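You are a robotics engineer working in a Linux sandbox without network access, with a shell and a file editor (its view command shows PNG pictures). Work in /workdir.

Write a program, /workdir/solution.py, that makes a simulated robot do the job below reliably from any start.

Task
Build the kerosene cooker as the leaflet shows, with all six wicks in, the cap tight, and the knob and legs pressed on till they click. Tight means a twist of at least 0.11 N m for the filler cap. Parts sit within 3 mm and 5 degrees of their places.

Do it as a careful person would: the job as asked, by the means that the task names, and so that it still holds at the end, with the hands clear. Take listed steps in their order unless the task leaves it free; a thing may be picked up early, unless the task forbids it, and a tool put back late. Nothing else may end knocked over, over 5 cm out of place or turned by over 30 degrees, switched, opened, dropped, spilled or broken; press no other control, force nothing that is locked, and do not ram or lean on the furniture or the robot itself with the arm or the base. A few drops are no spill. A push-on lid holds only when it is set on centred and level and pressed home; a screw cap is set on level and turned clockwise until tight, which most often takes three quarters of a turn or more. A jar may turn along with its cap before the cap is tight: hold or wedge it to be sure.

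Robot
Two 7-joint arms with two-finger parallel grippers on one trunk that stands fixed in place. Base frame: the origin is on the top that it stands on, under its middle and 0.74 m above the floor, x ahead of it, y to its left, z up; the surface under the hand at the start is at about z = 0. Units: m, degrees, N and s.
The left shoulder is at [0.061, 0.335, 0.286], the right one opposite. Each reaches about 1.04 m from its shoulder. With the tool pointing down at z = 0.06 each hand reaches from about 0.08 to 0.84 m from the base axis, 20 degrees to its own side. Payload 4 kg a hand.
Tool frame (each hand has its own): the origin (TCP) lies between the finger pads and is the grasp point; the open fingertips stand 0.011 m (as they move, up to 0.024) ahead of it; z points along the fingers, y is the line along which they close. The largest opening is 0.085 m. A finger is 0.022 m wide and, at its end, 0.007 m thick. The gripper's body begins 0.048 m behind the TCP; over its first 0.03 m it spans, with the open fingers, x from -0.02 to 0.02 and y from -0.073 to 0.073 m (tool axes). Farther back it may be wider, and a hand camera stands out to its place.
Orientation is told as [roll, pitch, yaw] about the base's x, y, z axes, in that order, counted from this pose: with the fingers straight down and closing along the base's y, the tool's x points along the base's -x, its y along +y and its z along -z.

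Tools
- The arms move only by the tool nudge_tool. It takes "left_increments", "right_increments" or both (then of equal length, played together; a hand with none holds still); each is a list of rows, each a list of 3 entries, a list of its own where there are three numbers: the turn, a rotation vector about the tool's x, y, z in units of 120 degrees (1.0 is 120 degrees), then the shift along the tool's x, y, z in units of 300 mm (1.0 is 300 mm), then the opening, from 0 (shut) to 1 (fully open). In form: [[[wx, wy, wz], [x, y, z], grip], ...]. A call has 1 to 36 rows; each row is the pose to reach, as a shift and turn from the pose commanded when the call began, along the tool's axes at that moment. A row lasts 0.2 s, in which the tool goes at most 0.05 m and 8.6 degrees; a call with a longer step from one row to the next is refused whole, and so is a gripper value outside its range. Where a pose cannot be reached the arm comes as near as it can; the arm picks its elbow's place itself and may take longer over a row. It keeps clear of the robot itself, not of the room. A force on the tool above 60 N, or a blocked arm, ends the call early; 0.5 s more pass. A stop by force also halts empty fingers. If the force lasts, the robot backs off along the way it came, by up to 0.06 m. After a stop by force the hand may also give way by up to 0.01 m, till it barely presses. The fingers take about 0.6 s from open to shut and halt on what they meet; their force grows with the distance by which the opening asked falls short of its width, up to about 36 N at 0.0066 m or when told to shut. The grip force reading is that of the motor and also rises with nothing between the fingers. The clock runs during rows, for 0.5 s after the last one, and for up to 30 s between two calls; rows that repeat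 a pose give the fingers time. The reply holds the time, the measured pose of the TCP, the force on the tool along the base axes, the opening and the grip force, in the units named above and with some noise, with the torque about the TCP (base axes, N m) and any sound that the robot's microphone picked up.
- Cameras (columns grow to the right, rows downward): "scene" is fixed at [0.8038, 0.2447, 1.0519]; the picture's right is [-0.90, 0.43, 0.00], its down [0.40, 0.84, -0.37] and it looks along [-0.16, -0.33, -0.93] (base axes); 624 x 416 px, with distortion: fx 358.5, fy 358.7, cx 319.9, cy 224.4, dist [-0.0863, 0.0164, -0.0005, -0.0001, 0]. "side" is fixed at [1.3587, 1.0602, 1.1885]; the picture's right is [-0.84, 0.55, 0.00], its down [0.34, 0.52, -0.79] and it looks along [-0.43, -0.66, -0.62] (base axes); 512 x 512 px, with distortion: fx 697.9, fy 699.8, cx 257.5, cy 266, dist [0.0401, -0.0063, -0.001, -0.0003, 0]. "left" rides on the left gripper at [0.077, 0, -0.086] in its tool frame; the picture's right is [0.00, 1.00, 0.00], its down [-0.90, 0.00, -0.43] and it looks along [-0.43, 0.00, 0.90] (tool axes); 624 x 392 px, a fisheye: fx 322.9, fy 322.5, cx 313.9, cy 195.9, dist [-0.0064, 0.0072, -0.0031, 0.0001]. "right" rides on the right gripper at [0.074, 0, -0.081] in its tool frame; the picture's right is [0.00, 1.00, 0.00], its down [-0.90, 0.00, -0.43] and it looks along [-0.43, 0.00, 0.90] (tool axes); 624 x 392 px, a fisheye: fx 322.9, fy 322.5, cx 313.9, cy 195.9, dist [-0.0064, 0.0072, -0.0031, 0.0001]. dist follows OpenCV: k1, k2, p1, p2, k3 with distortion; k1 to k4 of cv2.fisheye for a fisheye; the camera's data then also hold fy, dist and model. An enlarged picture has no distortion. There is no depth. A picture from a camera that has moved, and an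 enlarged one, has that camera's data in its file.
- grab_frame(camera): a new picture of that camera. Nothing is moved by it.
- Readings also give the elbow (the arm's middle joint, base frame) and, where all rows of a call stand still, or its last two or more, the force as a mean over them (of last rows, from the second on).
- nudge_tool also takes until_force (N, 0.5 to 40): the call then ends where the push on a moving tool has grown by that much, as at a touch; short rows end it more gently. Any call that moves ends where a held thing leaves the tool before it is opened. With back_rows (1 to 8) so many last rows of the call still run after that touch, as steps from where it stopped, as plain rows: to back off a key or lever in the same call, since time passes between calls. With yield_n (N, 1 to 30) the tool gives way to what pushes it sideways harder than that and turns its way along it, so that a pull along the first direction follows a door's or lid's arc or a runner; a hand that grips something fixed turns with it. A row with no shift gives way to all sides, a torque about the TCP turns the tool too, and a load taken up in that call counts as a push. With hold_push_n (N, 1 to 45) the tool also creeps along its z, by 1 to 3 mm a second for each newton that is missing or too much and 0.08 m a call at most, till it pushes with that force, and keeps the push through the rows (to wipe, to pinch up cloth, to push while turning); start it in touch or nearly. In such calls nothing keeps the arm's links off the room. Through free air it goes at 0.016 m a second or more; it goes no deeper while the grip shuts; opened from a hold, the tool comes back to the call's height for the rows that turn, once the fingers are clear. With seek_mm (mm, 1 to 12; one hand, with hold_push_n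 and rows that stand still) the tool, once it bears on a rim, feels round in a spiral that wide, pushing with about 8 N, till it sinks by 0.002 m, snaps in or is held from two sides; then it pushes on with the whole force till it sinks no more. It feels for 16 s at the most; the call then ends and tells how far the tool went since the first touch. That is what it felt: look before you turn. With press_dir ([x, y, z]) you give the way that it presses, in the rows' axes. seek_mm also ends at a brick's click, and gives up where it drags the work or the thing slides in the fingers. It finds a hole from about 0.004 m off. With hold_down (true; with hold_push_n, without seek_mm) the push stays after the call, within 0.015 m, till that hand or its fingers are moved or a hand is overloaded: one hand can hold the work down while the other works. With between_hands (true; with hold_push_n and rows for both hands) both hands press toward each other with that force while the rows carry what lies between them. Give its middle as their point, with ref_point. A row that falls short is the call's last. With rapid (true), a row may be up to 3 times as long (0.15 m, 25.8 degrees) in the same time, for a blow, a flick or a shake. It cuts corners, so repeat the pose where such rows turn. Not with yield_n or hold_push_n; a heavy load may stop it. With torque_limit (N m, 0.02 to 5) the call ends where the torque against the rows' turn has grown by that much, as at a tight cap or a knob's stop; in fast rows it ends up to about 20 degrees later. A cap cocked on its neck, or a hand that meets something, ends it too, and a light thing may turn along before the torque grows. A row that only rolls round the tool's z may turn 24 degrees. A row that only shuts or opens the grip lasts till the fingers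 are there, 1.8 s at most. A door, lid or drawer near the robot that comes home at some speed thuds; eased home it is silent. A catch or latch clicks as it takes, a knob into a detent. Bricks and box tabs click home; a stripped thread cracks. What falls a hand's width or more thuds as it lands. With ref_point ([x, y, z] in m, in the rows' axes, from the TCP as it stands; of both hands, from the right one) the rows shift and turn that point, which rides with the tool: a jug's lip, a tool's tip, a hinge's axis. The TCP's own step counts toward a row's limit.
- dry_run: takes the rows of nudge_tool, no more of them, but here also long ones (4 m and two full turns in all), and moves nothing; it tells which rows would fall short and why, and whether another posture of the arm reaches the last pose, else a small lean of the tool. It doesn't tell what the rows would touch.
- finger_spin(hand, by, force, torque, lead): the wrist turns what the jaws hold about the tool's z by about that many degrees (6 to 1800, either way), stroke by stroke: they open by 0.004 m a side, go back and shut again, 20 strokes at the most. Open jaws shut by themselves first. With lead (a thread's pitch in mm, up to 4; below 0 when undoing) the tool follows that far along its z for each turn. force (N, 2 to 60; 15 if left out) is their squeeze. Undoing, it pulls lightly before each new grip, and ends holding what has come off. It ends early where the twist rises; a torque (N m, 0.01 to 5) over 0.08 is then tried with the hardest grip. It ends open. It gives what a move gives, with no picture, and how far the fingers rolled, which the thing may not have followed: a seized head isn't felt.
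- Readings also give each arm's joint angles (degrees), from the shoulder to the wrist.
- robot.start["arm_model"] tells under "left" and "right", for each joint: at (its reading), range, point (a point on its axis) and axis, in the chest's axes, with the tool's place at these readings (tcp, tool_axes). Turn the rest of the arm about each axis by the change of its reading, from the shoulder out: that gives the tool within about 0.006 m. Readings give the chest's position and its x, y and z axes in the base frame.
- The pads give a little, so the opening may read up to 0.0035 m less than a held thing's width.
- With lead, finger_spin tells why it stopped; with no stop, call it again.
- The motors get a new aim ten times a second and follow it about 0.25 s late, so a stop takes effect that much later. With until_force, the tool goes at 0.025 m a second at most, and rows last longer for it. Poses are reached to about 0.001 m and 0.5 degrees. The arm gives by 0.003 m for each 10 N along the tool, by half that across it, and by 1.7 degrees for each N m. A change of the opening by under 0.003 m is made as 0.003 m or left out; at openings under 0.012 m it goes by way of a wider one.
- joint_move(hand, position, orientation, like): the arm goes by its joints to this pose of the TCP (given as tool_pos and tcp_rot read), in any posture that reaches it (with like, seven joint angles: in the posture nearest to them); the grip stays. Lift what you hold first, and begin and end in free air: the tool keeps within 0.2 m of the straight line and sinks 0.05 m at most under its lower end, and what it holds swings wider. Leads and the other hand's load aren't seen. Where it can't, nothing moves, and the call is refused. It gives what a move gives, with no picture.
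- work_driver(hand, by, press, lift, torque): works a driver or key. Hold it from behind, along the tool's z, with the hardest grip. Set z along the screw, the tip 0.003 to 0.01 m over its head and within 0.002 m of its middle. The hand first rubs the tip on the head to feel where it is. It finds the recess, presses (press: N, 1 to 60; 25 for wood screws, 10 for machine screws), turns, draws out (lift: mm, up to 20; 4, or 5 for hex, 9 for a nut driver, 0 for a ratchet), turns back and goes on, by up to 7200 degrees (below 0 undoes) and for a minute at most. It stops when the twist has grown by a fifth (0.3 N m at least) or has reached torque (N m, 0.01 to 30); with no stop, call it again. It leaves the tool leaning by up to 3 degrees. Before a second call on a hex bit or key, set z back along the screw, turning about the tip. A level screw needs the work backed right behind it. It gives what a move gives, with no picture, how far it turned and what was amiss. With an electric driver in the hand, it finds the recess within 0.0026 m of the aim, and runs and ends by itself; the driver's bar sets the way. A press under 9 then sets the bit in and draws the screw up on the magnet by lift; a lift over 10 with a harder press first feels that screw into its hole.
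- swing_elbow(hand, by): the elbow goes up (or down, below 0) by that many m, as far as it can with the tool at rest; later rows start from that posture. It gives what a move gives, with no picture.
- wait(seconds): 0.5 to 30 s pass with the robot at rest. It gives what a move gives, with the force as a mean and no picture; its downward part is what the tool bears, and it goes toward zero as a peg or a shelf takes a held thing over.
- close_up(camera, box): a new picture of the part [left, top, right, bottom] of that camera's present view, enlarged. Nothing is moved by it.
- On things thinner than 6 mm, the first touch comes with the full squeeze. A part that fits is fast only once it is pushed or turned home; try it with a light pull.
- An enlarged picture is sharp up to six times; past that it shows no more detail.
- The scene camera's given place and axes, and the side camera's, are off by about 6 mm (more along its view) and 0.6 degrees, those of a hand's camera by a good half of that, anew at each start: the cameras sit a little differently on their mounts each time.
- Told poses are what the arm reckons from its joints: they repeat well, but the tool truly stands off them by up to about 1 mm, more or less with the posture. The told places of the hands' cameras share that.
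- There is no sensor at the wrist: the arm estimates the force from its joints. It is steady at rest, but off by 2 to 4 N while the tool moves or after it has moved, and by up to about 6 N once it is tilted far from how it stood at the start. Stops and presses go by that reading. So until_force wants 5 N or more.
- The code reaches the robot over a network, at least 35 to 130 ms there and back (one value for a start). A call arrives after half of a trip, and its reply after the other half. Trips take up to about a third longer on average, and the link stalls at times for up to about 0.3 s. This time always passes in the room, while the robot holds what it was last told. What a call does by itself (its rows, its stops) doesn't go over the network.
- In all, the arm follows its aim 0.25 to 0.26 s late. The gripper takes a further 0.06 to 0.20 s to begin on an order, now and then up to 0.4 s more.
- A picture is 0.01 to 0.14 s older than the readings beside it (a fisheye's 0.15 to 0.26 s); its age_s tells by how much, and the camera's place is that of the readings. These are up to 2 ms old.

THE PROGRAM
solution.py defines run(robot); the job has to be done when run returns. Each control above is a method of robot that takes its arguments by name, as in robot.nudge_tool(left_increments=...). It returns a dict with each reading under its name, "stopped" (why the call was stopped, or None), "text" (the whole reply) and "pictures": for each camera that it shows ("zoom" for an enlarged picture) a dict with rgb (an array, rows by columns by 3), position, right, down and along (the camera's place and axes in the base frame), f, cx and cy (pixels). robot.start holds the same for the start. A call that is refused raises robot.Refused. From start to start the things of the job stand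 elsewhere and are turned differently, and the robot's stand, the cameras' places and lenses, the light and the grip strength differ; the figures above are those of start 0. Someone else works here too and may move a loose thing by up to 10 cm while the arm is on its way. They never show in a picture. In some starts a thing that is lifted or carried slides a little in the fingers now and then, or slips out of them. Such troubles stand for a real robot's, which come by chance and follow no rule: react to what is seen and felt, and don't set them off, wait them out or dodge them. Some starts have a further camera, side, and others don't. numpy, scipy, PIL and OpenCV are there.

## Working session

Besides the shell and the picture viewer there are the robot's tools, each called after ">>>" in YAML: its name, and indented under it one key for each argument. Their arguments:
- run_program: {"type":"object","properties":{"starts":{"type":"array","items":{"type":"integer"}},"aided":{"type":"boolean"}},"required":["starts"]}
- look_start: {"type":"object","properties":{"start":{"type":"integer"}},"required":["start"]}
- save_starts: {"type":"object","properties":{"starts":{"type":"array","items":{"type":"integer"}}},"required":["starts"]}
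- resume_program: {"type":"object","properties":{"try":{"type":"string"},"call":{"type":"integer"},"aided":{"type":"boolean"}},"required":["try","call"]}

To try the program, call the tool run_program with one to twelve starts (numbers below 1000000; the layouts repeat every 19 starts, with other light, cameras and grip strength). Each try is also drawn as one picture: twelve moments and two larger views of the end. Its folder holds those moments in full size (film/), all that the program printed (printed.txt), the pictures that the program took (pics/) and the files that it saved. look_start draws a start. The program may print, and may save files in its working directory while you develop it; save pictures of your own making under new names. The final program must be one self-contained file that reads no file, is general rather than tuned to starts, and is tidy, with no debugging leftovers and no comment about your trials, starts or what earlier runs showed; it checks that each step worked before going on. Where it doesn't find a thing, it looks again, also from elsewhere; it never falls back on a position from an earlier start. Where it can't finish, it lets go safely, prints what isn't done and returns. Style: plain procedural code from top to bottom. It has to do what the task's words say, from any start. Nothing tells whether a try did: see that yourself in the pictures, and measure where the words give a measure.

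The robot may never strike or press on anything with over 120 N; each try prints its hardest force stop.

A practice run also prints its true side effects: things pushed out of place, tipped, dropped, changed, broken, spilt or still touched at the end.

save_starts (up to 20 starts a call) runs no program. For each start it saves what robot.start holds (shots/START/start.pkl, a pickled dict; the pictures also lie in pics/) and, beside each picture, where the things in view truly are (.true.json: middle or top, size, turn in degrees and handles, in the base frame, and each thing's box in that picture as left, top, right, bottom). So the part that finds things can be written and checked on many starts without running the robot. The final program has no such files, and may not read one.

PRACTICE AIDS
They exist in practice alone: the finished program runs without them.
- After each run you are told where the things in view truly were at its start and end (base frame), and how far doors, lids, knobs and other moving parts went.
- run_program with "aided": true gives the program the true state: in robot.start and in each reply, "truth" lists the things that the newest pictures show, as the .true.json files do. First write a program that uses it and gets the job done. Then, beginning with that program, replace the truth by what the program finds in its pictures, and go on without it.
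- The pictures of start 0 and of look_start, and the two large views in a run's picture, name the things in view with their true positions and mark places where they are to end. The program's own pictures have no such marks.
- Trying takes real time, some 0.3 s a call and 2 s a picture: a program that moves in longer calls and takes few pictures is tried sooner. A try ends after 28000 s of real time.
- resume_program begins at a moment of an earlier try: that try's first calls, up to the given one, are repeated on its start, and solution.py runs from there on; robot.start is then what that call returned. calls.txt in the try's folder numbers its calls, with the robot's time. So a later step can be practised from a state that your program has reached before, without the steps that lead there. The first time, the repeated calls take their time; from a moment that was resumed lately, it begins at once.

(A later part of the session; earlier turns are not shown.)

```bash
cd /workdir/dev; cat src/40_arms.py src/50_survey.py
```

```text
# ---------------------------------------------------------------- the arms and the room they need

UPPER_ARM, FOREARM, WRIST_TO_TOOL = 0.4208, 0.3143, 0.3095
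JOINT_SIGNS = {"left": np.array([-1, 1, 1, 1, 1, 1, 1]), "right": np.array([1, 1, -1, 1, -1, 1, -1])}
JOINT_LIMITS = np.array([165, 115, 165, 141, 160, 111, 158])
OPEN = 0.085


def command(name, **arguments):
    reply = getattr(S.robot, name)(**arguments)
    S.reading.update(reply)
    S.clicks += any(sound in str(reply.get("heard", "")) for sound in ("snap", "click"))
    trace(name, arguments, reply)  #DBG
    return reply


def tool_pose(hand):
    turn = Rotation.from_euler("xyz", S.reading[hand + "_tcp_rot"], degrees=True).as_matrix()
    return pose(S.reading[hand + "_tool_pos"], turn) @ DOWN


def joints_of(hand):
    return np.array(S.reading[hand + "_joint angles"])


def width_of(hand):
    return S.reading[hand + "_gripper_width"]


def arm_links(hand, joints):
    """The elbow's and the wrist's place and the tool's pose at these joint angles."""
    a = joints * JOINT_SIGNS[hand]
    elbow = pose(S.shoulder[hand]) @ turn_z(a[0]) @ turn_y(a[1]) @ pose(UP * UPPER_ARM)
    wrist = elbow @ turn_z(a[2]) @ turn_y(a[3]) @ pose(UP * FOREARM)
    tool = wrist @ turn_z(a[4]) @ turn_y(a[5]) @ turn_z(a[6] + 180) @ pose(UP * WRIST_TO_TOOL)
    return elbow[:3, 3], wrist[:3, 3], tool


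def elbow_axes(hand, wrist):
    out = unit(wrist - S.shoulder[hand])
    up = unit(UP - out * out[2])
    return out, up, np.cross(up, out) * (1 if hand == "left" else -1)


def swivel_of(hand):
    """By how many degrees the elbow is swung outward from straight up."""
    elbow, wrist, _ = arm_links(hand, joints_of(hand))
    _, up, side = elbow_axes(hand, wrist)
    return heading([(elbow - S.shoulder[hand]) @ up, (elbow - S.shoulder[hand]) @ side])


def posture(hand, T, swivel=15):
    """Joint angles for a tool pose with the elbow up, or None if it is not well within reach."""
    wrist = apply(T, (0, 0, -WRIST_TO_TOOL))
    span = np.linalg.norm(wrist - S.shoulder[hand])
    if not 0.2 < span < 0.716:
        return None
    out, up, side = elbow_axes(hand, wrist)
    along = (UPPER_ARM ** 2 - FOREARM ** 2 + span ** 2) / (2 * span)
    rise, swing = polar(np.sqrt(max(UPPER_ARM ** 2 - along ** 2, 0)), swivel)
    upper = unit(out * along + up * rise + side * swing)
    forward = 1 if upper[:2] @ out[:2] > 0 else -1
    a1, a2 = heading(upper * forward), forward * angle_between(upper, UP)
    A = (turn_z(a1) @ turn_y(a2))[:3, :3]
    lower = A.T @ (wrist - S.shoulder[hand] - upper * UPPER_ARM)
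    a3, a4 = heading(lower), angle_between(lower, UP)
    M = (A @ (turn_z(a3) @ turn_y(a4))[:3, :3]).T @ (T @ turn_z(180))[:3, :3]
    joints = np.array([a1, a2, a3, a4, heading(M[:, 2]), angle_between(M[:, 2], UP), heading([-M[2, 0], M[2, 1]])])
    return joints * JOINT_SIGNS[hand] if (np.abs(joints) < JOINT_LIMITS).all() and joints[5] > 12 else None


def strain(joints):
    """Grows from 0 as a posture nears a joint's limit or the arm's full stretch."""
    return (np.sum(np.clip((np.abs(joints) - JOINT_LIMITS) / 30 + 1, 0, 1) ** 2)
            + np.clip((45 - joints[3]) / 20, 0, 1) ** 2 + np.clip((35 - joints[5]) / 20, 0, 1) ** 2)


def surface_points(kind):
    """Points all over a thing, in its own frame, to keep the hands off."""
    if kind == "leaflet":
        k, y = np.meshgrid(np.linspace(0, 1.06, 22), np.linspace(-0.225, 0.225, 31))
        return np.c_[0.008 - 0.16 * k.ravel(), y.ravel(), 0.258 * k.ravel()]
    if kind == "board":
        return np.vstack([np.linspace(line[:3], line[3:], 60) for line in SHAPES[kind].lines])
    points = []
    for inner, outer, z0, z1, x, y in SHAPES[kind].solids:
        levels = [(outer, z) for z in np.linspace(z0, z1, int((z1 - z0) / 0.012) + 2)]
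        for r, z in levels + [(r, z1) for r in np.arange(inner, outer - 0.002, 0.008)]:
            points += [(x + dx, y + dy, z) for dx, dy, _ in around(r, z, int(2 * np.pi * r / 0.006) + 4)]
    return np.array(points)


SURFACES = {kind: surface_points(kind) for kind in SHAPES}


def obstacles(without=(), posts=True):
    carried = [held.name for held in S.held.values()]
    clouds = [apply(T, SURFACES[kind]) for name, (kind, T) in S.things.items()
              if name not in without and name not in carried]
    if posts:
        clouds.append([(x + dx, y + dy, z)
                       for x, y, top in ((0, 0, 0.7), (*S.shoulder["left"][:2], 0.2), (*S.shoulder["right"][:2], 0.2))
                       for z in np.arange(0, top, 0.025) for dx, dy, _ in around(0.06, z, 14)])
    return np.vstack([np.zeros((1, 3))] + clouds)


def floor_under(points, margin=0.0):
    """The height of the table, board or tank under each point."""
    height = np.zeros(np.shape(points)[:-1])
    for kind, T in S.things.values():
        if kind == "board":
            local = np.abs(apply(inverse(T), points)[..., :2])
            height = np.maximum(height, BOARD_TOP * (local < np.array([0.15, 0.14]) + margin).all(axis=-1))
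        for radius, level in TANK_LEVELS if kind == "tank" else ():
            away = np.linalg.norm(points[..., :2] - T[:2, 3], axis=-1)
            height = np.maximum(height, level * MM * (away < radius * MM + margin))
    return height


def floor_gap(T, boxes):
    corners = apply(T, np.stack([np.where(pick, boxes[:, 1], boxes[:, 0]) for pick in np.ndindex(2, 2, 2)]))
    return (corners[..., 2] - floor_under(corners)).min()


def hand_clearance(T, width, cloud):
    """How far the hand stays off the points, 0.04 m at most, and off the floor."""
    boxes, local = hand_boxes(width), apply(inverse(T), cloud)
    low, high = boxes[:, 0], boxes[:, 1]
    local = local[((local > low.min(axis=0) - 0.04) & (local < high.max(axis=0) + 0.04)).all(axis=1)]
    outside = np.maximum(low[:, None] - local, local - high[:, None])
    gaps = np.linalg.norm(np.maximum(outside, 0), axis=2) + np.minimum(outside.max(axis=2), 0)
    return gaps.min(initial=0.04), floor_gap(T, boxes)


def arm_clearance(hand, joints, cloud):
    elbow, wrist, _ = arm_links(hand, joints)
    cloud = cloud[(cloud[:, 2] > min(wrist[2], elbow[2], 0.28) - 0.1)
                  & (np.linalg.norm(cloud[:, :2] - S.shoulder[hand][:2], axis=1) > 0.07)]
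    links = np.vstack([np.linspace(S.shoulder[hand], elbow, 10), np.linspace(elbow, wrist, 8)])
    return np.linalg.norm(cloud[:, None] - links, axis=2).min(initial=1) - 0.05


def box_around(kind):
    form = SHAPES[kind]
    return np.array([[(-form.radius, -form.radius, 0), (form.radius, form.radius, form.height)]])


def lift_needed(T, boxes, cloud, margin):
    """How far boxes, given in the frame T, must rise to pass over the points and the floor."""
    boxes = boxes + np.array([-margin, margin])[:, None]
    span = apply(T, np.stack([np.where(pick, boxes[:, 1], boxes[:, 0]) for pick in np.ndindex(2, 2, 2)]))[..., :2]
    cloud = cloud[((cloud[:, :2] > span.min(axis=(0, 1))) & (cloud[:, :2] < span.max(axis=(0, 1)))).all(axis=1)]
    local, ray = apply(inverse(T), cloud), np.where(np.abs(T[2, :3]) < 1e-6, 1e-6, T[2, :3])
    a, b = (boxes[:, None, 0] - local) / ray, (boxes[:, None, 1] - local) / ray
    enter, leave = np.minimum(a, b).max(axis=2), np.maximum(a, b).min(axis=2)
    return (-enter[enter < leave]).max(initial=-floor_gap(T, boxes))


# ---------------------------------------------------------------- moving

def play(hand, path, **options):
    """Runs the tool through a list of poses, one for each row. Returns the last reply."""
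    while True:
        start = inverse(tool_pose(hand))
        rows = []
        for T in path[:36]:
            step = start @ T
            if rows and turn_between(step, np.eye(4)) > 170:
                break
            rows.append([(np.degrees(rotvec_of(step)) / 120).tolist(), (step[:3, 3] / 0.3).tolist(),
                         S.opening[hand] / OPEN])
        reply = command("nudge_tool", **{hand + "_increments": rows}, **options)
        rest = path[len(rows):]
        if reply["stopped"] or not rest:
            return reply
        path = between(tool_pose(hand), rest[0], 0.04) + rest[1:]


def between(A, B, step, turn=7.0):
    """Poses on the straight way from A to B, at most step m and turn degrees apart."""
    count = int(max(np.linalg.norm(B[:3, 3] - A[:3, 3]) / step, turn_between(A, B) / turn)) + 1
    rotvec = rotvec_of(inverse(A) @ B)
    return [shifted(A @ turn_by(rotvec * k / count), (B[:3, 3] - A[:3, 3]) * k / count) for k in range(1, count + 1)]


def line_to(hand, goal, step=0.015, rest=0, **options):
    return play(hand, between(tool_pose(hand), goal, step, 4.0) + [goal] * rest, **options)


def rise(hand, by, step=0.012, rest=0):
    return line_to(hand, shifted(tool_pose(hand), UP * by), step, rest)


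def set_opening(hand, width):
    S.opening[hand] = float(np.clip(width, 0, OPEN))
    return play(hand, [tool_pose(hand)] * (2 if width > 0 else 4))


def within_reach(hand, T):
    """The pose, leaned about the fingertips as far as it takes to bring the wrist within reach."""
    for _ in range(25):
        arm = apply(T, (0, 0, -WRIST_TO_TOOL)) - S.shoulder[hand]
        span = np.linalg.norm(arm)
        if 0.24 < span < 0.718:
            break
        axis = unit(np.cross(T[:3, 2], arm)) * np.radians(1.5 if span > 0.5 else -1.5)
        T = pose(T[:3, 3], turn_by(axis)[:3, :3] @ T[:3, :3])
    return T


def crossing(hand, start, goal):
    """Poses straight across from start to goal, on which the tool turns the way its joints allow."""
    first, last = joints_of(hand), posture(hand, goal, np.clip(swivel_of(hand), 0, 30))
    last = posture(hand, goal) if last is None else last
    if last is None:
        return [start] + between(start, goal, 0.015, 5.0)
    errors = [rotvec_of(inverse(arm_links(hand, q)[2]) @ T) for q, T in ((first, start), (last, goal))]
    count = int(max(np.linalg.norm(goal[:2, 3] - start[:2, 3]) / 0.015, np.abs(last - first).max() / 8)) + 1
    path = []
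    for k in np.linspace(0, 1, count + 1):
        T = arm_links(hand, first + k * (last - first))[2] @ turn_by(errors[0] + k * (errors[1] - errors[0]))
        T[:3, 3] = start[:3, 3] + k * (goal[:3, 3] - start[:3, 3])
        path.append(T)
    return path


def paced(corners, step):
    """Rows along a chain of poses, which start and end gently."""
    fine = [corners[0]]
    for T in corners[1:]:
        fine += between(fine[-1], T, step / 6, 7.6 / 6)
    effort = np.cumsum([0] + [max(np.linalg.norm(A[:3, 3] - B[:3, 3]) / step, turn_between(A, B) / 7.6)
                              for A, B in zip(fine, fine[1:])])
    rows, k = [], 0
    while k < len(fine) - 1:
        stride = min(1, 0.4 + 0.6 * effort[k], 0.3 + 0.4 * (effort[-1] - effort[k]))
        k = max(k + 1, np.searchsorted(effort, effort[k] + stride, side="right") - 1)
        rows.append(fine[k])
    return rows


def travel(hand, goal):
    """Goes to a pose in free air, over all that stands on the way. A load is kept low."""
    if swivel_of(hand) > 36 and joints_of(hand)[6] < 130:
        command("swing_elbow", hand=hand, by=0.2)
    start, cloud, held = tool_pose(hand), obstacles(posts=False), S.held.get(hand)
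    boxes = np.vstack([hand_boxes(width_of(hand)), hand_boxes(S.opening[hand])])
    straight = crossing(hand, start, goal)
    heights = np.array([T[2, 3] for T in straight])
    way = np.arange(len(straight)) * max(np.linalg.norm(goal[:2, 3] - start[:2, 3]) / len(straight), 0.006)
    if held:
        heights[1:-1] = 0
    path, margin = straight, 0.016 + 0.03 * S.bumps
    for _ in range(2):
        needed = [T[2, 3] + max(lift_needed(T, boxes, cloud, margin),
                                lift_needed(T @ held.pose, box_around(held.kind), cloud, margin) if held else -1)
                  for T in path]
        slopes = 1.2 * np.maximum(np.abs(way - way[:, None]) - 0.017, 0)
        heights = (np.maximum(heights, needed) - slopes).max(axis=1) if held else np.maximum(
            heights, (needed - slopes / 2).max(axis=1))
        path = [within_reach(hand, pose((*T[:2, 3], z), T[:3, :3])) for T, z in zip(straight, heights)]
    reply = play(hand, paced([start] + path + [goal], 0.03 if held else 0.044) + [goal])
    if not reply["stopped"] and off_pose(hand, goal):
        reply = line_to(hand, goal, rest=1)
    if reply["stopped"] and "left the tool" not in reply["stopped"]:
        S.bumps += 1
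        rise(hand, 0.05)
        raise (Again if S.bumps < 3 else Trouble)(f"the {hand} hand met something on its way")


def off_pose(hand, goal):
    T = tool_pose(hand)
    return np.linalg.norm(T[:3, 3] - goal[:3, 3]) > 0.004 or turn_between(T, goal) > 2.5


def home_pose(hand):
    """High and out to the hand's own side, with the wrist in the middle of its range."""
    side = 25 if hand == "left" else -25
    return pose(S.shoulder[hand] + (*polar(0.42, side), 0.06)) @ turn_z(side + 180) @ DOWN


def straighten(hand):
    """Brings the arm home by its joints, which also puts the elbow back up."""
    T = tool_pose(hand)
    if T[2, 3] < 0.33:
        line_to(hand, within_reach(hand, shifted(T, UP * (0.34 - T[2, 3]))), 0.03)
    goal = home_pose(hand)
    angles = Rotation.from_matrix((goal @ DOWN)[:3, :3]).as_euler("xyz", degrees=True)
    command("joint_move", hand=hand, position=goal[:3, 3].tolist(), orientation=angles.tolist(),
            like=posture(hand, goal).tolist())


def go_home(hand):
    if np.linalg.norm(tool_pose(hand)[:3, 3] - home_pose(hand)[:3, 3]) > 0.02:
        travel(hand, home_pose(hand))


def make_way(hand):
    """Gets a hand ready for work and the other one out of its way."""
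    go_home(HANDS[hand == "left"])
    if not -25 < swivel_of(hand) < 75:
        straighten(hand)


# ---------------------------------------------------------------- taking pictures and finding the work

def photograph(camera, point, radius):
    """An enlarged picture of the ball with this radius around a point."""
    lens = S.lens[camera]
    eye = S.mount[camera] if camera == "scene" else tool_pose(camera) @ S.mount[camera]
    local = apply(inverse(eye @ S.mount_error[camera]), point)
    off_axis = np.radians(angle_between(local, UP))
    bend = np.tan if camera == "scene" else float
    size = np.array(lens["rgb"].shape[1::-1])
    centre = np.clip(unit(local[:2]) * lens["f"] * bend(off_axis) + (lens["cx"], lens["cy"]), 20, size - 20)
    half = np.minimum(max(lens["f"] * bend(np.arctan(radius / np.linalg.norm(local))), 40),
                      np.minimum(centre, size - centre))
    box = np.round([*(centre - half), *(centre + half)]).astype(int).tolist()
    picture = command("close_up", camera=camera, box=box)["pictures"]["zoom"]
    if camera == "scene":
        view = make_view(camera, picture)
    else:
        tool = camera_pose(picture) @ inverse(S.mount[camera])
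        tool[:3, 3] = tool_pose(camera)[:3, 3]
        view = make_view(camera, picture, tool, width_of(camera))
    keep_view(view)  #DBG
    return view


def look_pose(hand, point, distance, aside=(0, 0), off_axis=12, yaws=range(0, 360, 15)):
    """A tool pose whose camera looks at a point from about above it, moved aside by (x, y)."""
    cloud, now, choices = obstacles(), joints_of(hand), []
    sight = unit(np.array([*-np.array(aside), -distance])) * distance
    for lean in (0, 15, 30, -15, 45):
        for yaw in yaws:
            T = turn_z(yaw) @ turn_y(lean) @ DOWN
            ray = apply(T @ turn_y(-off_axis), UP * distance)
            T = shifted(T, point - ray - apply(T, S.mount[hand][:3, 3]))
            joints = posture(hand, T)
            if joints is not None:
                cost = angle_between(ray, sight) / 8 + 2 * strain(joints) + np.abs(joints - now).max() / 90
                choices.append((cost, T, joints))
    for _, T, joints in sorted(choices, key=lambda choice: choice[0]):
        if min(*hand_clearance(T, OPEN, cloud), arm_clearance(hand, joints, cloud)) > 0.02:
            return T
    raise Trouble("no place to look from")


def look_at(hand, point, radius, distance, **where):
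    travel(hand, look_pose(hand, point, distance, **where))
    return photograph(hand, point, radius)


def find_layout(camera):
    """Finds the tank, the two boards and the leaflet in a picture of the whole table."""
    for hand in HANDS:
        go_home(hand)
    ahead = np.array([0.45, 0, 0])
    view = photograph(camera, ahead, 0.7) if camera == "scene" else look_at(camera, ahead, 0.7, 0.55)
    score, tank = best_matches("tank", [view], [np.eye(4)], grid((0.5, 0), 0.36, 0.006), 0.006)[0]
    spots = grid(tank[:2, 3], 0.42, 0.008)
    away = np.linalg.norm(spots - tank[:2, 3], axis=1)
    pairs = []
    for first in best_matches("board", [view], [turn_z(a) for a in range(0, 180, 4)],
                              spots[(away > 0.24) & (away < 0.4)], 0.008, 3, 0.1):
        across = heading(first[1][:3, 3] - tank[:3, 3]) + 90
        pair = [best_matches("board", [view], [turn_z(across + a) for a in range(-24, 25, 2)],
                             grid(near, reach, 0.005), 0.005)[0]
                for near, reach in ((first[1][:2, 3], 0.03), (2 * tank[:2, 3] - first[1][:2, 3], 0.14))]
        pairs.append((pair[0][0] + pair[1][0], sorted((T for _, T in pair), key=lambda T: -T[1, 3])))
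    board_score, boards = max(pairs, key=lambda pair: pair[0])
    ahead = unit(np.cross(boards[0][:3, 3] - boards[1][:3, 3], UP))
    leaflet = best_matches("leaflet", [view], [turn_z(heading(ahead) + a) for a in range(-24, 25, 2)],
                           grid(tank[:3, 3] - 0.21 * ahead, 0.16, 0.008), 0.008)[0]
    note("layout", score, board_score, leaflet[0])  #DBG
    if score < 0.15 or board_score < 0.5:
        raise Trouble("the tank and the boards are not in sight")
    S.things = {"tank": ("tank", tank), "left board": ("board", boards[0]), "right board": ("board", boards[1]),
                "leaflet": ("leaflet", leaflet[1])}


def measure_tank(view, near, reach, yaw_known):
    """The tank's pose as one picture has it, with no trust in the camera's mounting."""
    yaws = np.arange(-6, 7, 3) if yaw_known else np.arange(0, 60, 4)
    rough = best_matches("tank", [view], [pose(turn=near[:3, :3]) @ turn_z(a) for a in yaws],
                         grid(near[:2, 3], reach, 0.003), 0.003)[0][1]
    fits = [fit("tank", rough @ turn_z(a), [view], (5, 5, 6, 1, 1, 4), coarse=1.6 * MM)
            for a in ([0] if yaw_known else range(0, 360, 60))]
    note("tank", [round(q, 2) for _, q in fits], fmt(max(fits, key=lambda found: found[1])[0]))  #DBG
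    return max(fits, key=lambda found: found[1])


def calibrate(hand, yaw_known):
    """Looks at the tank from several sides, which tells how the hand's camera really sits."""
    make_way(hand)
    seen, tank = [], S.things["tank"][1]
    outward = heading(tank[:3, 3] - S.shoulder[hand]) + 180
    side = 1 if joints_of(hand)[6] * JOINT_SIGNS[hand][6] < 0 else -1
    for turn, distance, off_axis in ((105, 0.27, 14), (35, 0.2, 24), (-35, 0.26, 8), (-105, 0.21, 22)):
        view = look_at(hand, apply(tank, UP * 0.06), 0.115 if seen else 0.14, distance, off_axis=off_axis,
                       yaws=[outward + side * turn + a for a in (-10, 0, 10)])
        T, share = measure_tank(view, tank, 0.018 if seen else 0.11, yaw_known or bool(seen))
        if share > 0.5:
            seen.append((view.told, inverse(eye_pose(view)) @ T))
            tank = pose((*T[:2, 3], 0)) @ turn_z(heading(T[:3, 0]))
    if len(seen) < 3:
        raise Trouble("the tank does not show clearly")

    def unpack(x):
        return pose(x[:3] * MM) @ turn_by(np.radians(x[3:6])), tank @ pose(x[6:9] * MM) @ turn_z(x[9])

    def misfit(x):
        error, T = unpack(x)
        rows = [x[:3] / 5, x[3:6] / 0.6, [x[8] / 0.4]]
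        for told, in_camera in seen:
            off = pose(-UP * 0.07) @ inverse(T) @ told @ error @ in_camera @ pose(UP * 0.07)
            rows += [off[:3, 3] / (0.25 * MM), np.degrees(rotvec_of(off)) / 0.1]
        return np.concatenate(rows)

    solved = least_squares(misfit, np.zeros(10))
    S.mount_error[hand], tank = unpack(solved.x)
    S.things["tank"] = ("tank", tank)
    note("calibration", hand, np.round(solved.x, 2), np.round(solved.fun[7:].reshape(-1, 6) * ([.25] * 3 + [.1] * 3), 2).tolist(), fmt(tank))  #DBG


def survey_views(hand, centre, reach=0.26):
    """Two wide pictures of the table around a point, from places some way apart."""
    outward, distance = heading(np.array(centre) - S.shoulder[hand]) + 180, 0.18 + reach
    return [look_at(hand, np.array([*centre[:2], 0.0]), 1.12 * reach, distance, off_axis=9,
                    aside=polar(0.27 * distance, outward + turn)) for turn in (70, -70)]


def set_up(robot):
    S.robot, S.reading = robot, dict(robot.start)
    S.things, S.held, S.done, S.last_seen, S.shunned = {}, {}, [], {}, []
    S.clicks, S.bumps = 0, 0
    S.opening = {hand: OPEN for hand in HANDS}
    S.shoulder = {hand: np.array([*robot.start["arm_model"][hand]["point"][0][:2], 0])
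                  + robot.start["chest position"] for hand in HANDS}
    S.lens = robot.start["pictures"]
    S.mount = {hand: inverse(tool_pose(hand)) @ camera_pose(S.lens[hand]) for hand in HANDS}
    S.mount["scene"] = camera_pose(S.lens["scene"])
    S.mount_error = {camera: np.eye(4) for camera in S.mount}
```

```bash
cd /workdir/dev; cat src/60_find.py src/70_grips.py
```

```text
# ---------------------------------------------------------------- finding the parts

CAN_LIE = ("cap", "knob", "wick", "leg", "small sleeve", "wide sleeve", "shield")
CAN_FLIP = ("cap", "knob", "spreader", "ring")


def others_than(*names):
    carried = [held.name for held in S.held.values()]
    return [(kind, T) for name, (kind, T) in S.things.items()
            if name not in names and name not in carried and len(SHAPES[kind].solids)]


def resting_ways(kind, spots, turn_step):
    """The ways a thing can rest with its middle over these spots, as (stances, spots, penalty):
    upright, upside down, on its side and tipped over a board's edge."""
    form, ways = SHAPES[kind], []
    points = np.c_[spots, np.zeros(len(spots))]
    spins = [turn_z(a) for a in np.arange(0, 120 if kind == "ring" else 1, turn_step / 2)]
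    levels = np.array([floor_under(points, 0.004), floor_under(points, -0.004)])
    for level in np.unique(levels):
        floor, chosen = pose(UP * level), (levels == level).any(axis=0)
        ways.append(([floor @ spin for spin in spins], chosen, 0))
        if kind in CAN_FLIP:
            ways.append(([end_for_end(kind, floor) @ spin for spin in spins], chosen,
                         0.02 if kind in CAN_LIE else 0.12))
        if kind in CAN_LIE:
            ways.append(([floor @ pose(UP * form.radius) @ turn_z(a) @ turn_y(90)
                          for a in np.arange(0, 360, turn_step)], chosen, 0.02))
    foot = {"spreader": 0.0205, "ring": 0.077}.get(kind, form.radius)
    for board_kind, board in S.things.values():
        for side in range(4 if board_kind == "board" and foot > BOARD_TOP else 0):
            edge = board @ turn_z(90 * side)
            out, along = apply(inverse(edge), points)[:, :2].T
            out, along = out - (0.15, 0.14)[side % 2], np.abs(along) - (0.14, 0.15)[side % 2]
            tips = [turn_z(heading(edge[:3, 0]) + a) @ pose(UP * BOARD_TOP / k)
                    @ turn_y(np.degrees(np.arcsin(BOARD_TOP / foot / k)))
                    for a in ((0,) if kind == "ring" else (-40, -20, 0, 20, 40)) for k in (1.0, 1.35, 1.8)]
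            ways.append(([tip @ spin for tip in tips for spin in spins],
                         (out > -0.012) & (out < foot + 0.012) & (along < foot), 0.03))
    return [([shifted(T, -middle_of(kind, T) * (1, 1, 0)) for T in stances], spots[chosen], penalty)
            for stances, chosen, penalty in ways if chosen.any()]


def refit(name, kind, T, views, slack=3.0):
    """Measures a resting thing anew, starting from a pose that is right to about slack mm. A tipped
    one is taken to stand on its lowest point, unless that is well off the floor."""
    form, others = SHAPES[kind], others_than(name)
    swing = np.degrees(slack * MM / max(form.radius, form.height / 2))
    if min(tilt_of(T) % 90, -tilt_of(T) % 90) < 1.5:
        frame = pose(middle_of(kind, T)) @ turn_z(heading(T[:3, 2]))
        return fit(kind, T, views, (slack, slack, 0.15, 0.15, 0.15, swing), frame, others, slack / 2.5 * MM)
    points = apply(T, SURFACES[kind])
    foot = points[points[:, 2].argmin()]
    gap = min((foot[2] - floor_under(foot, margin) for margin in (-0.003, 0.003)), key=abs)
    stands = abs(gap) < 0.005
    frame = pose(foot) @ turn_z(heading(T[:3, 2]))
    on_floor = shifted(frame, -UP * gap * stands)
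    spread = (slack, slack, 0.3 if stands else slack, swing, swing, swing)
    return max((fit(kind, on_floor @ turn_y(over) @ inverse(frame) @ T, views, spread, on_floor, others,
                    slack / 2.5 * MM) for over in (0, -swing, swing)), key=lambda found: found[1])


def shade_of(kind, T, views, others):
    """How well a thing in this pose shows its colour, from 0 to 1."""
    form, shades = SHAPES[kind], []
    for view in views if form.colour else ():
        points = apply(T, form.face)
        points = points[in_sight(view, points, others)]
        shades += list(sample(colour_field(view, form.colour), project(view, points)[None])[0]) if len(points) else []
    return np.mean(shades) if shades else 0.5


def best_ways(kind, views, spots, step, count=1, upright=False):
    """The best rough (score, penalty, pose) matches for each way of resting, best first."""
    form = SHAPES[kind]
    turn_step = 360 / np.clip(round(2.5 * max(form.radius, form.height / 2) / step), 12, 36)
    rough = [(score - penalty, penalty, T) for stances, chosen, penalty in resting_ways(kind, spots, turn_step)
             if not (upright and penalty)
             for score, T in best_matches(kind, views, stances, chosen, step, count, 0.02)]
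    return sorted(rough, key=lambda match: -match[0])


def settle_on(name, kind, views, near, reach, step):
    """Tries every way of resting close to a point. Returns the best score and pose."""
    others, found = others_than(name), []
    rough = best_ways(kind, views, grid(near, reach, step), step)
    for first, penalty, T in [match for match in rough[:4] if match[0] > 0.6 * rough[0][0]] or rough[:1]:
        T, share = refit(name, kind, T, views, 1.5 * step / MM)
        found.append((0.75 * share + 0.25 * first + 0.3 * (shade_of(kind, T, views, others) - 0.7) - penalty, T))
        note("   cand", kind, first, share, shade_of(kind, T, views, others), found[-1][0], fmt(T)) if getattr(S, "verbose", 0) else 0  #DBG
    return max(found, key=lambda match: match[0])


def search(name, kind, views, centre, reach, on_tank=False, count=3):
    """Likely poses of a thing in wide pictures of the table around a point, as (score, pose), best first."""
    form = SHAPES[kind]
    step = np.clip(form.radius / 8, 0.003, 0.006) if form.radius > 0.01 else 0.002
    spots = grid(centre, reach, step)
    for other, T in others_than(name, "ring", "tank" if on_tank else name):
        if tilt_of(T) < 45 and not (on_tank and SHAPES[other].radius > 2 * form.radius):
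            spots = spots[np.linalg.norm(spots - T[:2, 3], axis=1) > SHAPES[other].radius + 0.5 * form.radius]
    rough = best_ways(kind, views, spots, step, 2, upright=True)
    if form.radius < 0.04 or rough[0][0] < 0.35:
        rough = best_ways(kind, views, spots, step, count)
    places = []
    for score, _, T in rough:
        middle = middle_of(kind, T)
        if score > 0.55 * rough[0][0] and all(np.linalg.norm(middle - other) > 0.02 for other in places):
            places.append(middle)
    return sorted((settle_on(name, kind, views, place, 3 * step, step / 2) for place in places[:count] or [centre]),
                  key=lambda match: -match[0])


def hole_rows_brightness(T, views):
    """How bright the small sleeve is where its rows of holes should run; they lie nearer its foot."""
    shades = []
    for view in views:
        facing = heading(apply(inverse(T), eye_pose(view)[:3, 3]))
        points = [(*polar(24.45, facing + a), 10.3 + 7 * row) for a in range(-40, 41, 2) for row in range(7)]
        shades.append(np.log(sample(view.rgb, project(view, apply(T, np.array(points) * MM))[None]) + 10).mean())
    return np.mean(shades)


def right_way_round(name, kind, T, views):
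    """Turns a thing's pose end for end where its bore or its holes show that it lies the other way."""
    flipped = end_for_end(kind, T)
    if kind == "small sleeve" and tilt_of(T) > 45:
        note("holes", hole_rows_brightness(T, views), hole_rows_brightness(flipped, views))  #DBG
        return min((T, flipped), key=lambda U: hole_rows_brightness(U, views))
    if kind + " bore" not in SHAPES:
        return T
    facing = [(unit(eye_pose(view)[:3, 3] - U[:3, 3]) @ -U[:3, 2], k, view)
              for k, U in enumerate((T, flipped)) for view in views]
    _, end, view = max(facing, key=lambda choice: choice[0])
    share = fit(kind + " bore", (T, flipped)[end], [view], (0.4, 0.4, 0.4, 1, 1, 1), coarse=0.3 * MM)[1]
    note("bore", name, end, share)  #DBG
    return (T, flipped)[end if share > 0.55 else 1 - end]


def nearest_hand(point):
    return min(HANDS, key=lambda hand: np.linalg.norm(S.shoulder[hand] - point))


def examine(name, kind, near):
    """Looks closely at a thing from two sides. Returns whether it is there, and notes its pose."""
    hand = nearest_hand(near)
    make_way(hand)
    toward = heading(S.shoulder[hand] - near)
    radius = size_of(kind) + 0.02
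    views = [look_at(hand, near, radius, 0.19 + radius, aside=polar(0.13, toward + turn)) for turn in (60, -60)]
    score, T = settle_on(name, kind, views, near, 0.016, 0.0016)
    T, share = refit(name, kind, T, views, 1.0)
    note("examine", name, score, share, fmt(T))  #DBG
    if score > 0.4:
        S.things[name] = (kind, right_way_round(name, kind, T, views))
    return score > 0.4


def find(name, kind):
    """Looks for a thing that is not where it was: first around there, then all over the table."""
    S.things.pop(name, None)
    tank, left, right = (S.things[thing][1][:3, 3] for thing in ("tank", "left board", "right board"))
    places = [tank, left, right] + [(board + S.shoulder[hand] * (1, 1, 0)) / 2
                                    for board, hand in ((left, "left"), (right, "right"))]
    last = S.last_seen.get(name, tank) * (1, 1, 0)
    tried = []
    for k, centre in enumerate([last] + sorted(places, key=lambda place: np.linalg.norm(place - last))):
        hand = nearest_hand(centre)
        make_way(hand)
        reach = 0.25 if k else 0.15
        views = survey_views(hand, centre, reach)
        for score, T in search(name, kind, views, centre, reach, on_tank=True, count=4)[:3]:
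            middle = middle_of(kind, T)
            note("find", name, score, fmt(T))  #DBG
            if score > 0.25 and all(np.linalg.norm(middle - other) > 0.012 for other in tried):
                tried.append(middle)
                if examine(name, kind, middle):
                    return
    raise Trouble(f"the {name} is nowhere to be seen")


def survey_board(hand, views, row, kinds):
    """Notes where a board, its row of holders and the parts on and around it stand."""
    board = S.things[hand + " board"][1]
    board = best_matches("board", views, [pose(turn=board[:3, :3]) @ turn_z(a) for a in range(-5, 6)],
                         grid(board[:2, 3], 0.04, 0.003), 0.003)[0][1]
    board = fit("board", board, views, (3, 3, 0.1, 0.05, 0.05, 1), coarse=2 * MM)[0]
    S.things[hand + " board"] = ("board", board)
    score, T = best_matches(row + " row", views, [pose(UP * BOARD_TOP, board[:3, :3]) @ turn_z(a) for a in (0, 90)],
                            grid(board[:2, 3], 0.17, 0.002), 0.002)[0]
    T, share = fit(row + " row", T, views, (2, 2, 0.3, 0.1, 0.1, 1.5), coarse=1.2 * MM)
    note(row, score, share, fmt(inverse(board) @ T))  #DBG
    for k, y in enumerate(ROWS[row]):
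        place = pose(apply(T, (0, y * MM, 0)) * (1, 1, 0) + UP * BOARD_TOP)
        S.things[f"{row} {k + 1}"], S.things[f"{row} holder {k + 1}"] = (row, place), (row + " holder", place)
    for kind in kinds:
        score, T = search(kind, kind, views, board[:2, 3], 0.26)[0]
        S.last_seen[kind] = board[:3, 3]
        note(kind, score, fmt(T))  #DBG
        if score > 0.35:
            S.things[kind] = (kind, T)


# ---------------------------------------------------------------- choosing a grip

def pinch(place, lean, thickness, reach=0.0, release=7.0):
    """A grip whose fingertips stand reach mm beyond a place on a thing, leaning about the closing line."""
    tool = place @ turn_y(lean) @ DOWN @ pose(UP * (reach * MM - finger_tip(thickness * MM)))
    return SimpleNamespace(tool=tool, lean=lean, thickness=thickness * MM, release=(thickness + release) * MM,
                           from_top=True)


def round_grips(radius, low, steep_low=None):
    """Grips across a round thing that keep the fingers above the height low. The steep ones also
    keep them off the table when the thing lies on its side."""
    grips = []
    for lean in (0, 15, -15, 28, -28) + ((50, 56, 61, 90) + ((-33, -40) if radius > 10 else ()) if steep_low else ()):
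        cos, sin = polar(1, abs(lean))
        steep = abs(lean) > 30
        reach = min((radius - 1.5 - 11 * cos) / sin, 6) if steep else min(radius / 3, 4)
        height = (steep_low if steep else low) + reach * cos + 11 * sin
        grips.append(pinch(pose(UP * height * MM), lean, 2 * radius, reach))
    return grips


def both_ends(grips, height):
    turned = [SimpleNamespace(**vars(grip)) for grip in grips]
    for grip in turned:
        grip.tool, grip.from_top = pose(UP * height * MM) @ turn_y(180) @ grip.tool, False
    return grips + turned


def wall_grips(radius, low, thickness, turns, release):
    return [pinch(pose(np.array([radius, 0, low + 11 * np.sin(np.radians(abs(lean)))]) * MM) @ turn_z(turn),
                  lean, thickness, release=release) for turn in turns for lean in (0, 12, -12, 22, -22, 33, -33)]


GRIPS = {"cap": both_ends(round_grips(13.1, 2.6, 2.2), 17), "knob": both_ends(round_grips(11.4, 2.6, 2.2), 18),
         "wick": round_grips(4, 25, 23), "leg": round_grips(6, 80, 56), "small sleeve": round_grips(24.3, 44, 25),
         "spreader": round_grips(7.5, 12.5) + [pinch(pose(UP * (13.3 + polar(11, abs(lean))[1]) * MM), lean, 15, 2.5)
                                               for lean in (40, -40, 52, -52)],
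         "wide sleeve": wall_grips(44.3, 52, 4, (90, -90), 4.5),
         "shield": wall_grips(58.2, 84, 3.7, (90, -90), 7), "ring": wall_grips(47, 7, 6, (0, 180), 7)}
HOVER = 0.055


def spins_of(kind):
    return [turn_z(a) for a in range(0, 360, 120 if kind == "ring" else 15)]


def keep_spin(kind, old, new):
    """The pose new, spun about its own axis to lie as close as it can to old."""
    if kind == "ring":
        return min((new @ spin for spin in spins_of(kind)), key=lambda T: turn_between(T, old))
    M = new[:3, :3].T @ old[:3, :3]
    return new @ turn_z(heading([M[0, 0] + M[1, 1], M[1, 0] - M[0, 1]]))


def level_sideways(kind, T):
    """The same pose of a round thing, spun about its axis till its y axis is level."""
    if kind == "ring":
        return T
    return pose(T[:3, 3]) @ turn_z(heading(T[:3, 2])) @ turn_y(tilt_of(T))


def usable(hand, tools, width, cloud, above, watch=None):
    """Those tool poses that the hand can come down to from above, as (cost, pose, joints).
    From up there its camera should see the point watch."""
    options = []
    near = cloud[np.linalg.norm(cloud[:, :2] - tools[0][:2, 3], axis=1) < 0.45]
    for T in tools:
        joints = posture(hand, T) if abs(T[2, 1]) < 0.2 and T[2, 2] < -0.45 else None
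        high = None if joints is None else posture(hand, shifted(T, UP * above))
        if high is None:
            continue
        gap, floor = hand_clearance(T, width, near)
        if gap < 1.2 * MM or floor < 0.8 * MM or arm_clearance(hand, joints, cloud) < 0.015:
            continue
        if lift_needed(T, hand_boxes(width), near[near[:, 2] > T[2, 3] - 0.01], 0.7 * MM) > 0:
            continue
        cost = max(strain(joints), strain(high)) + 2.5 * max(0, 1 - gap / 0.008) ** 2 + 4 * abs(T[2, 1])
        cost += 2 * sum(np.linalg.norm((T - U)[:3, 3]) < 0.008 and turn_between(T, U) < 20 for U in S.shunned)
        if watch is not None:
            eye = apply(T, S.mount[hand][:3, 3]) + UP * above
            cost += 3 * np.mean([np.any([behind_solids(apply(inverse(U), watch + grid((0, 0), 0.008, 0.008) @ np.eye(2, 3)),
                                                       apply(inverse(U), eye), SHAPES[kind].solids, 0)
                                         for kind, U in S.things.values() if kind in ("shield", "wide sleeve", "tank")],
                                        axis=0)])
        options.append((cost, T, joints))
    return options


def plan_move(name, T, goals, grips, above, watch=None):
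    """The easiest way to take a thing from the pose T to one of the goals, or None."""
    kind, cloud, best = S.things[name][0], obstacles([name]), None
    ends = [T, end_for_end(kind, T)] if kind == "wick" else [T]
    starts = [level_sideways(kind, end) @ spin for end in ends for spin in spins_of(kind)]
    for hand in sorted(HANDS, key=lambda hand: np.linalg.norm(S.shoulder[hand] - T[:3, 3])):
        now = joints_of(hand)
        for grip in sorted(grips, key=lambda grip: abs(grip.lean)):
            base = min(abs(grip.lean), 33) / 18
            if best and base + 0.5 > best.cost:
                break
            for room in (0.013, 0.007):
                width = min(grip.thickness + room, OPEN)
                picks = usable(hand, [start @ grip.tool for start in starts], width, cloud, HOVER)
                if picks:
                    break
            places = picks and usable(hand, [goal @ grip.tool for goal in goals], grip.release, cloud, above, watch)
            for pick_cost, pick, first in picks:
                for place_cost, place, last in places:
                    cost = (base + pick_cost + place_cost + 100 * (0.013 - room)
                            + (np.abs(first - now).max() + np.abs(last - first).max()) / 200)
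                    if not best or cost < best.cost:
                        best = SimpleNamespace(cost=cost, hand=hand, grip=grip, width=width, pick=pick, place=place,
                                               start=pick @ inverse(grip.tool), goal=place @ inverse(grip.tool))
    return best
```

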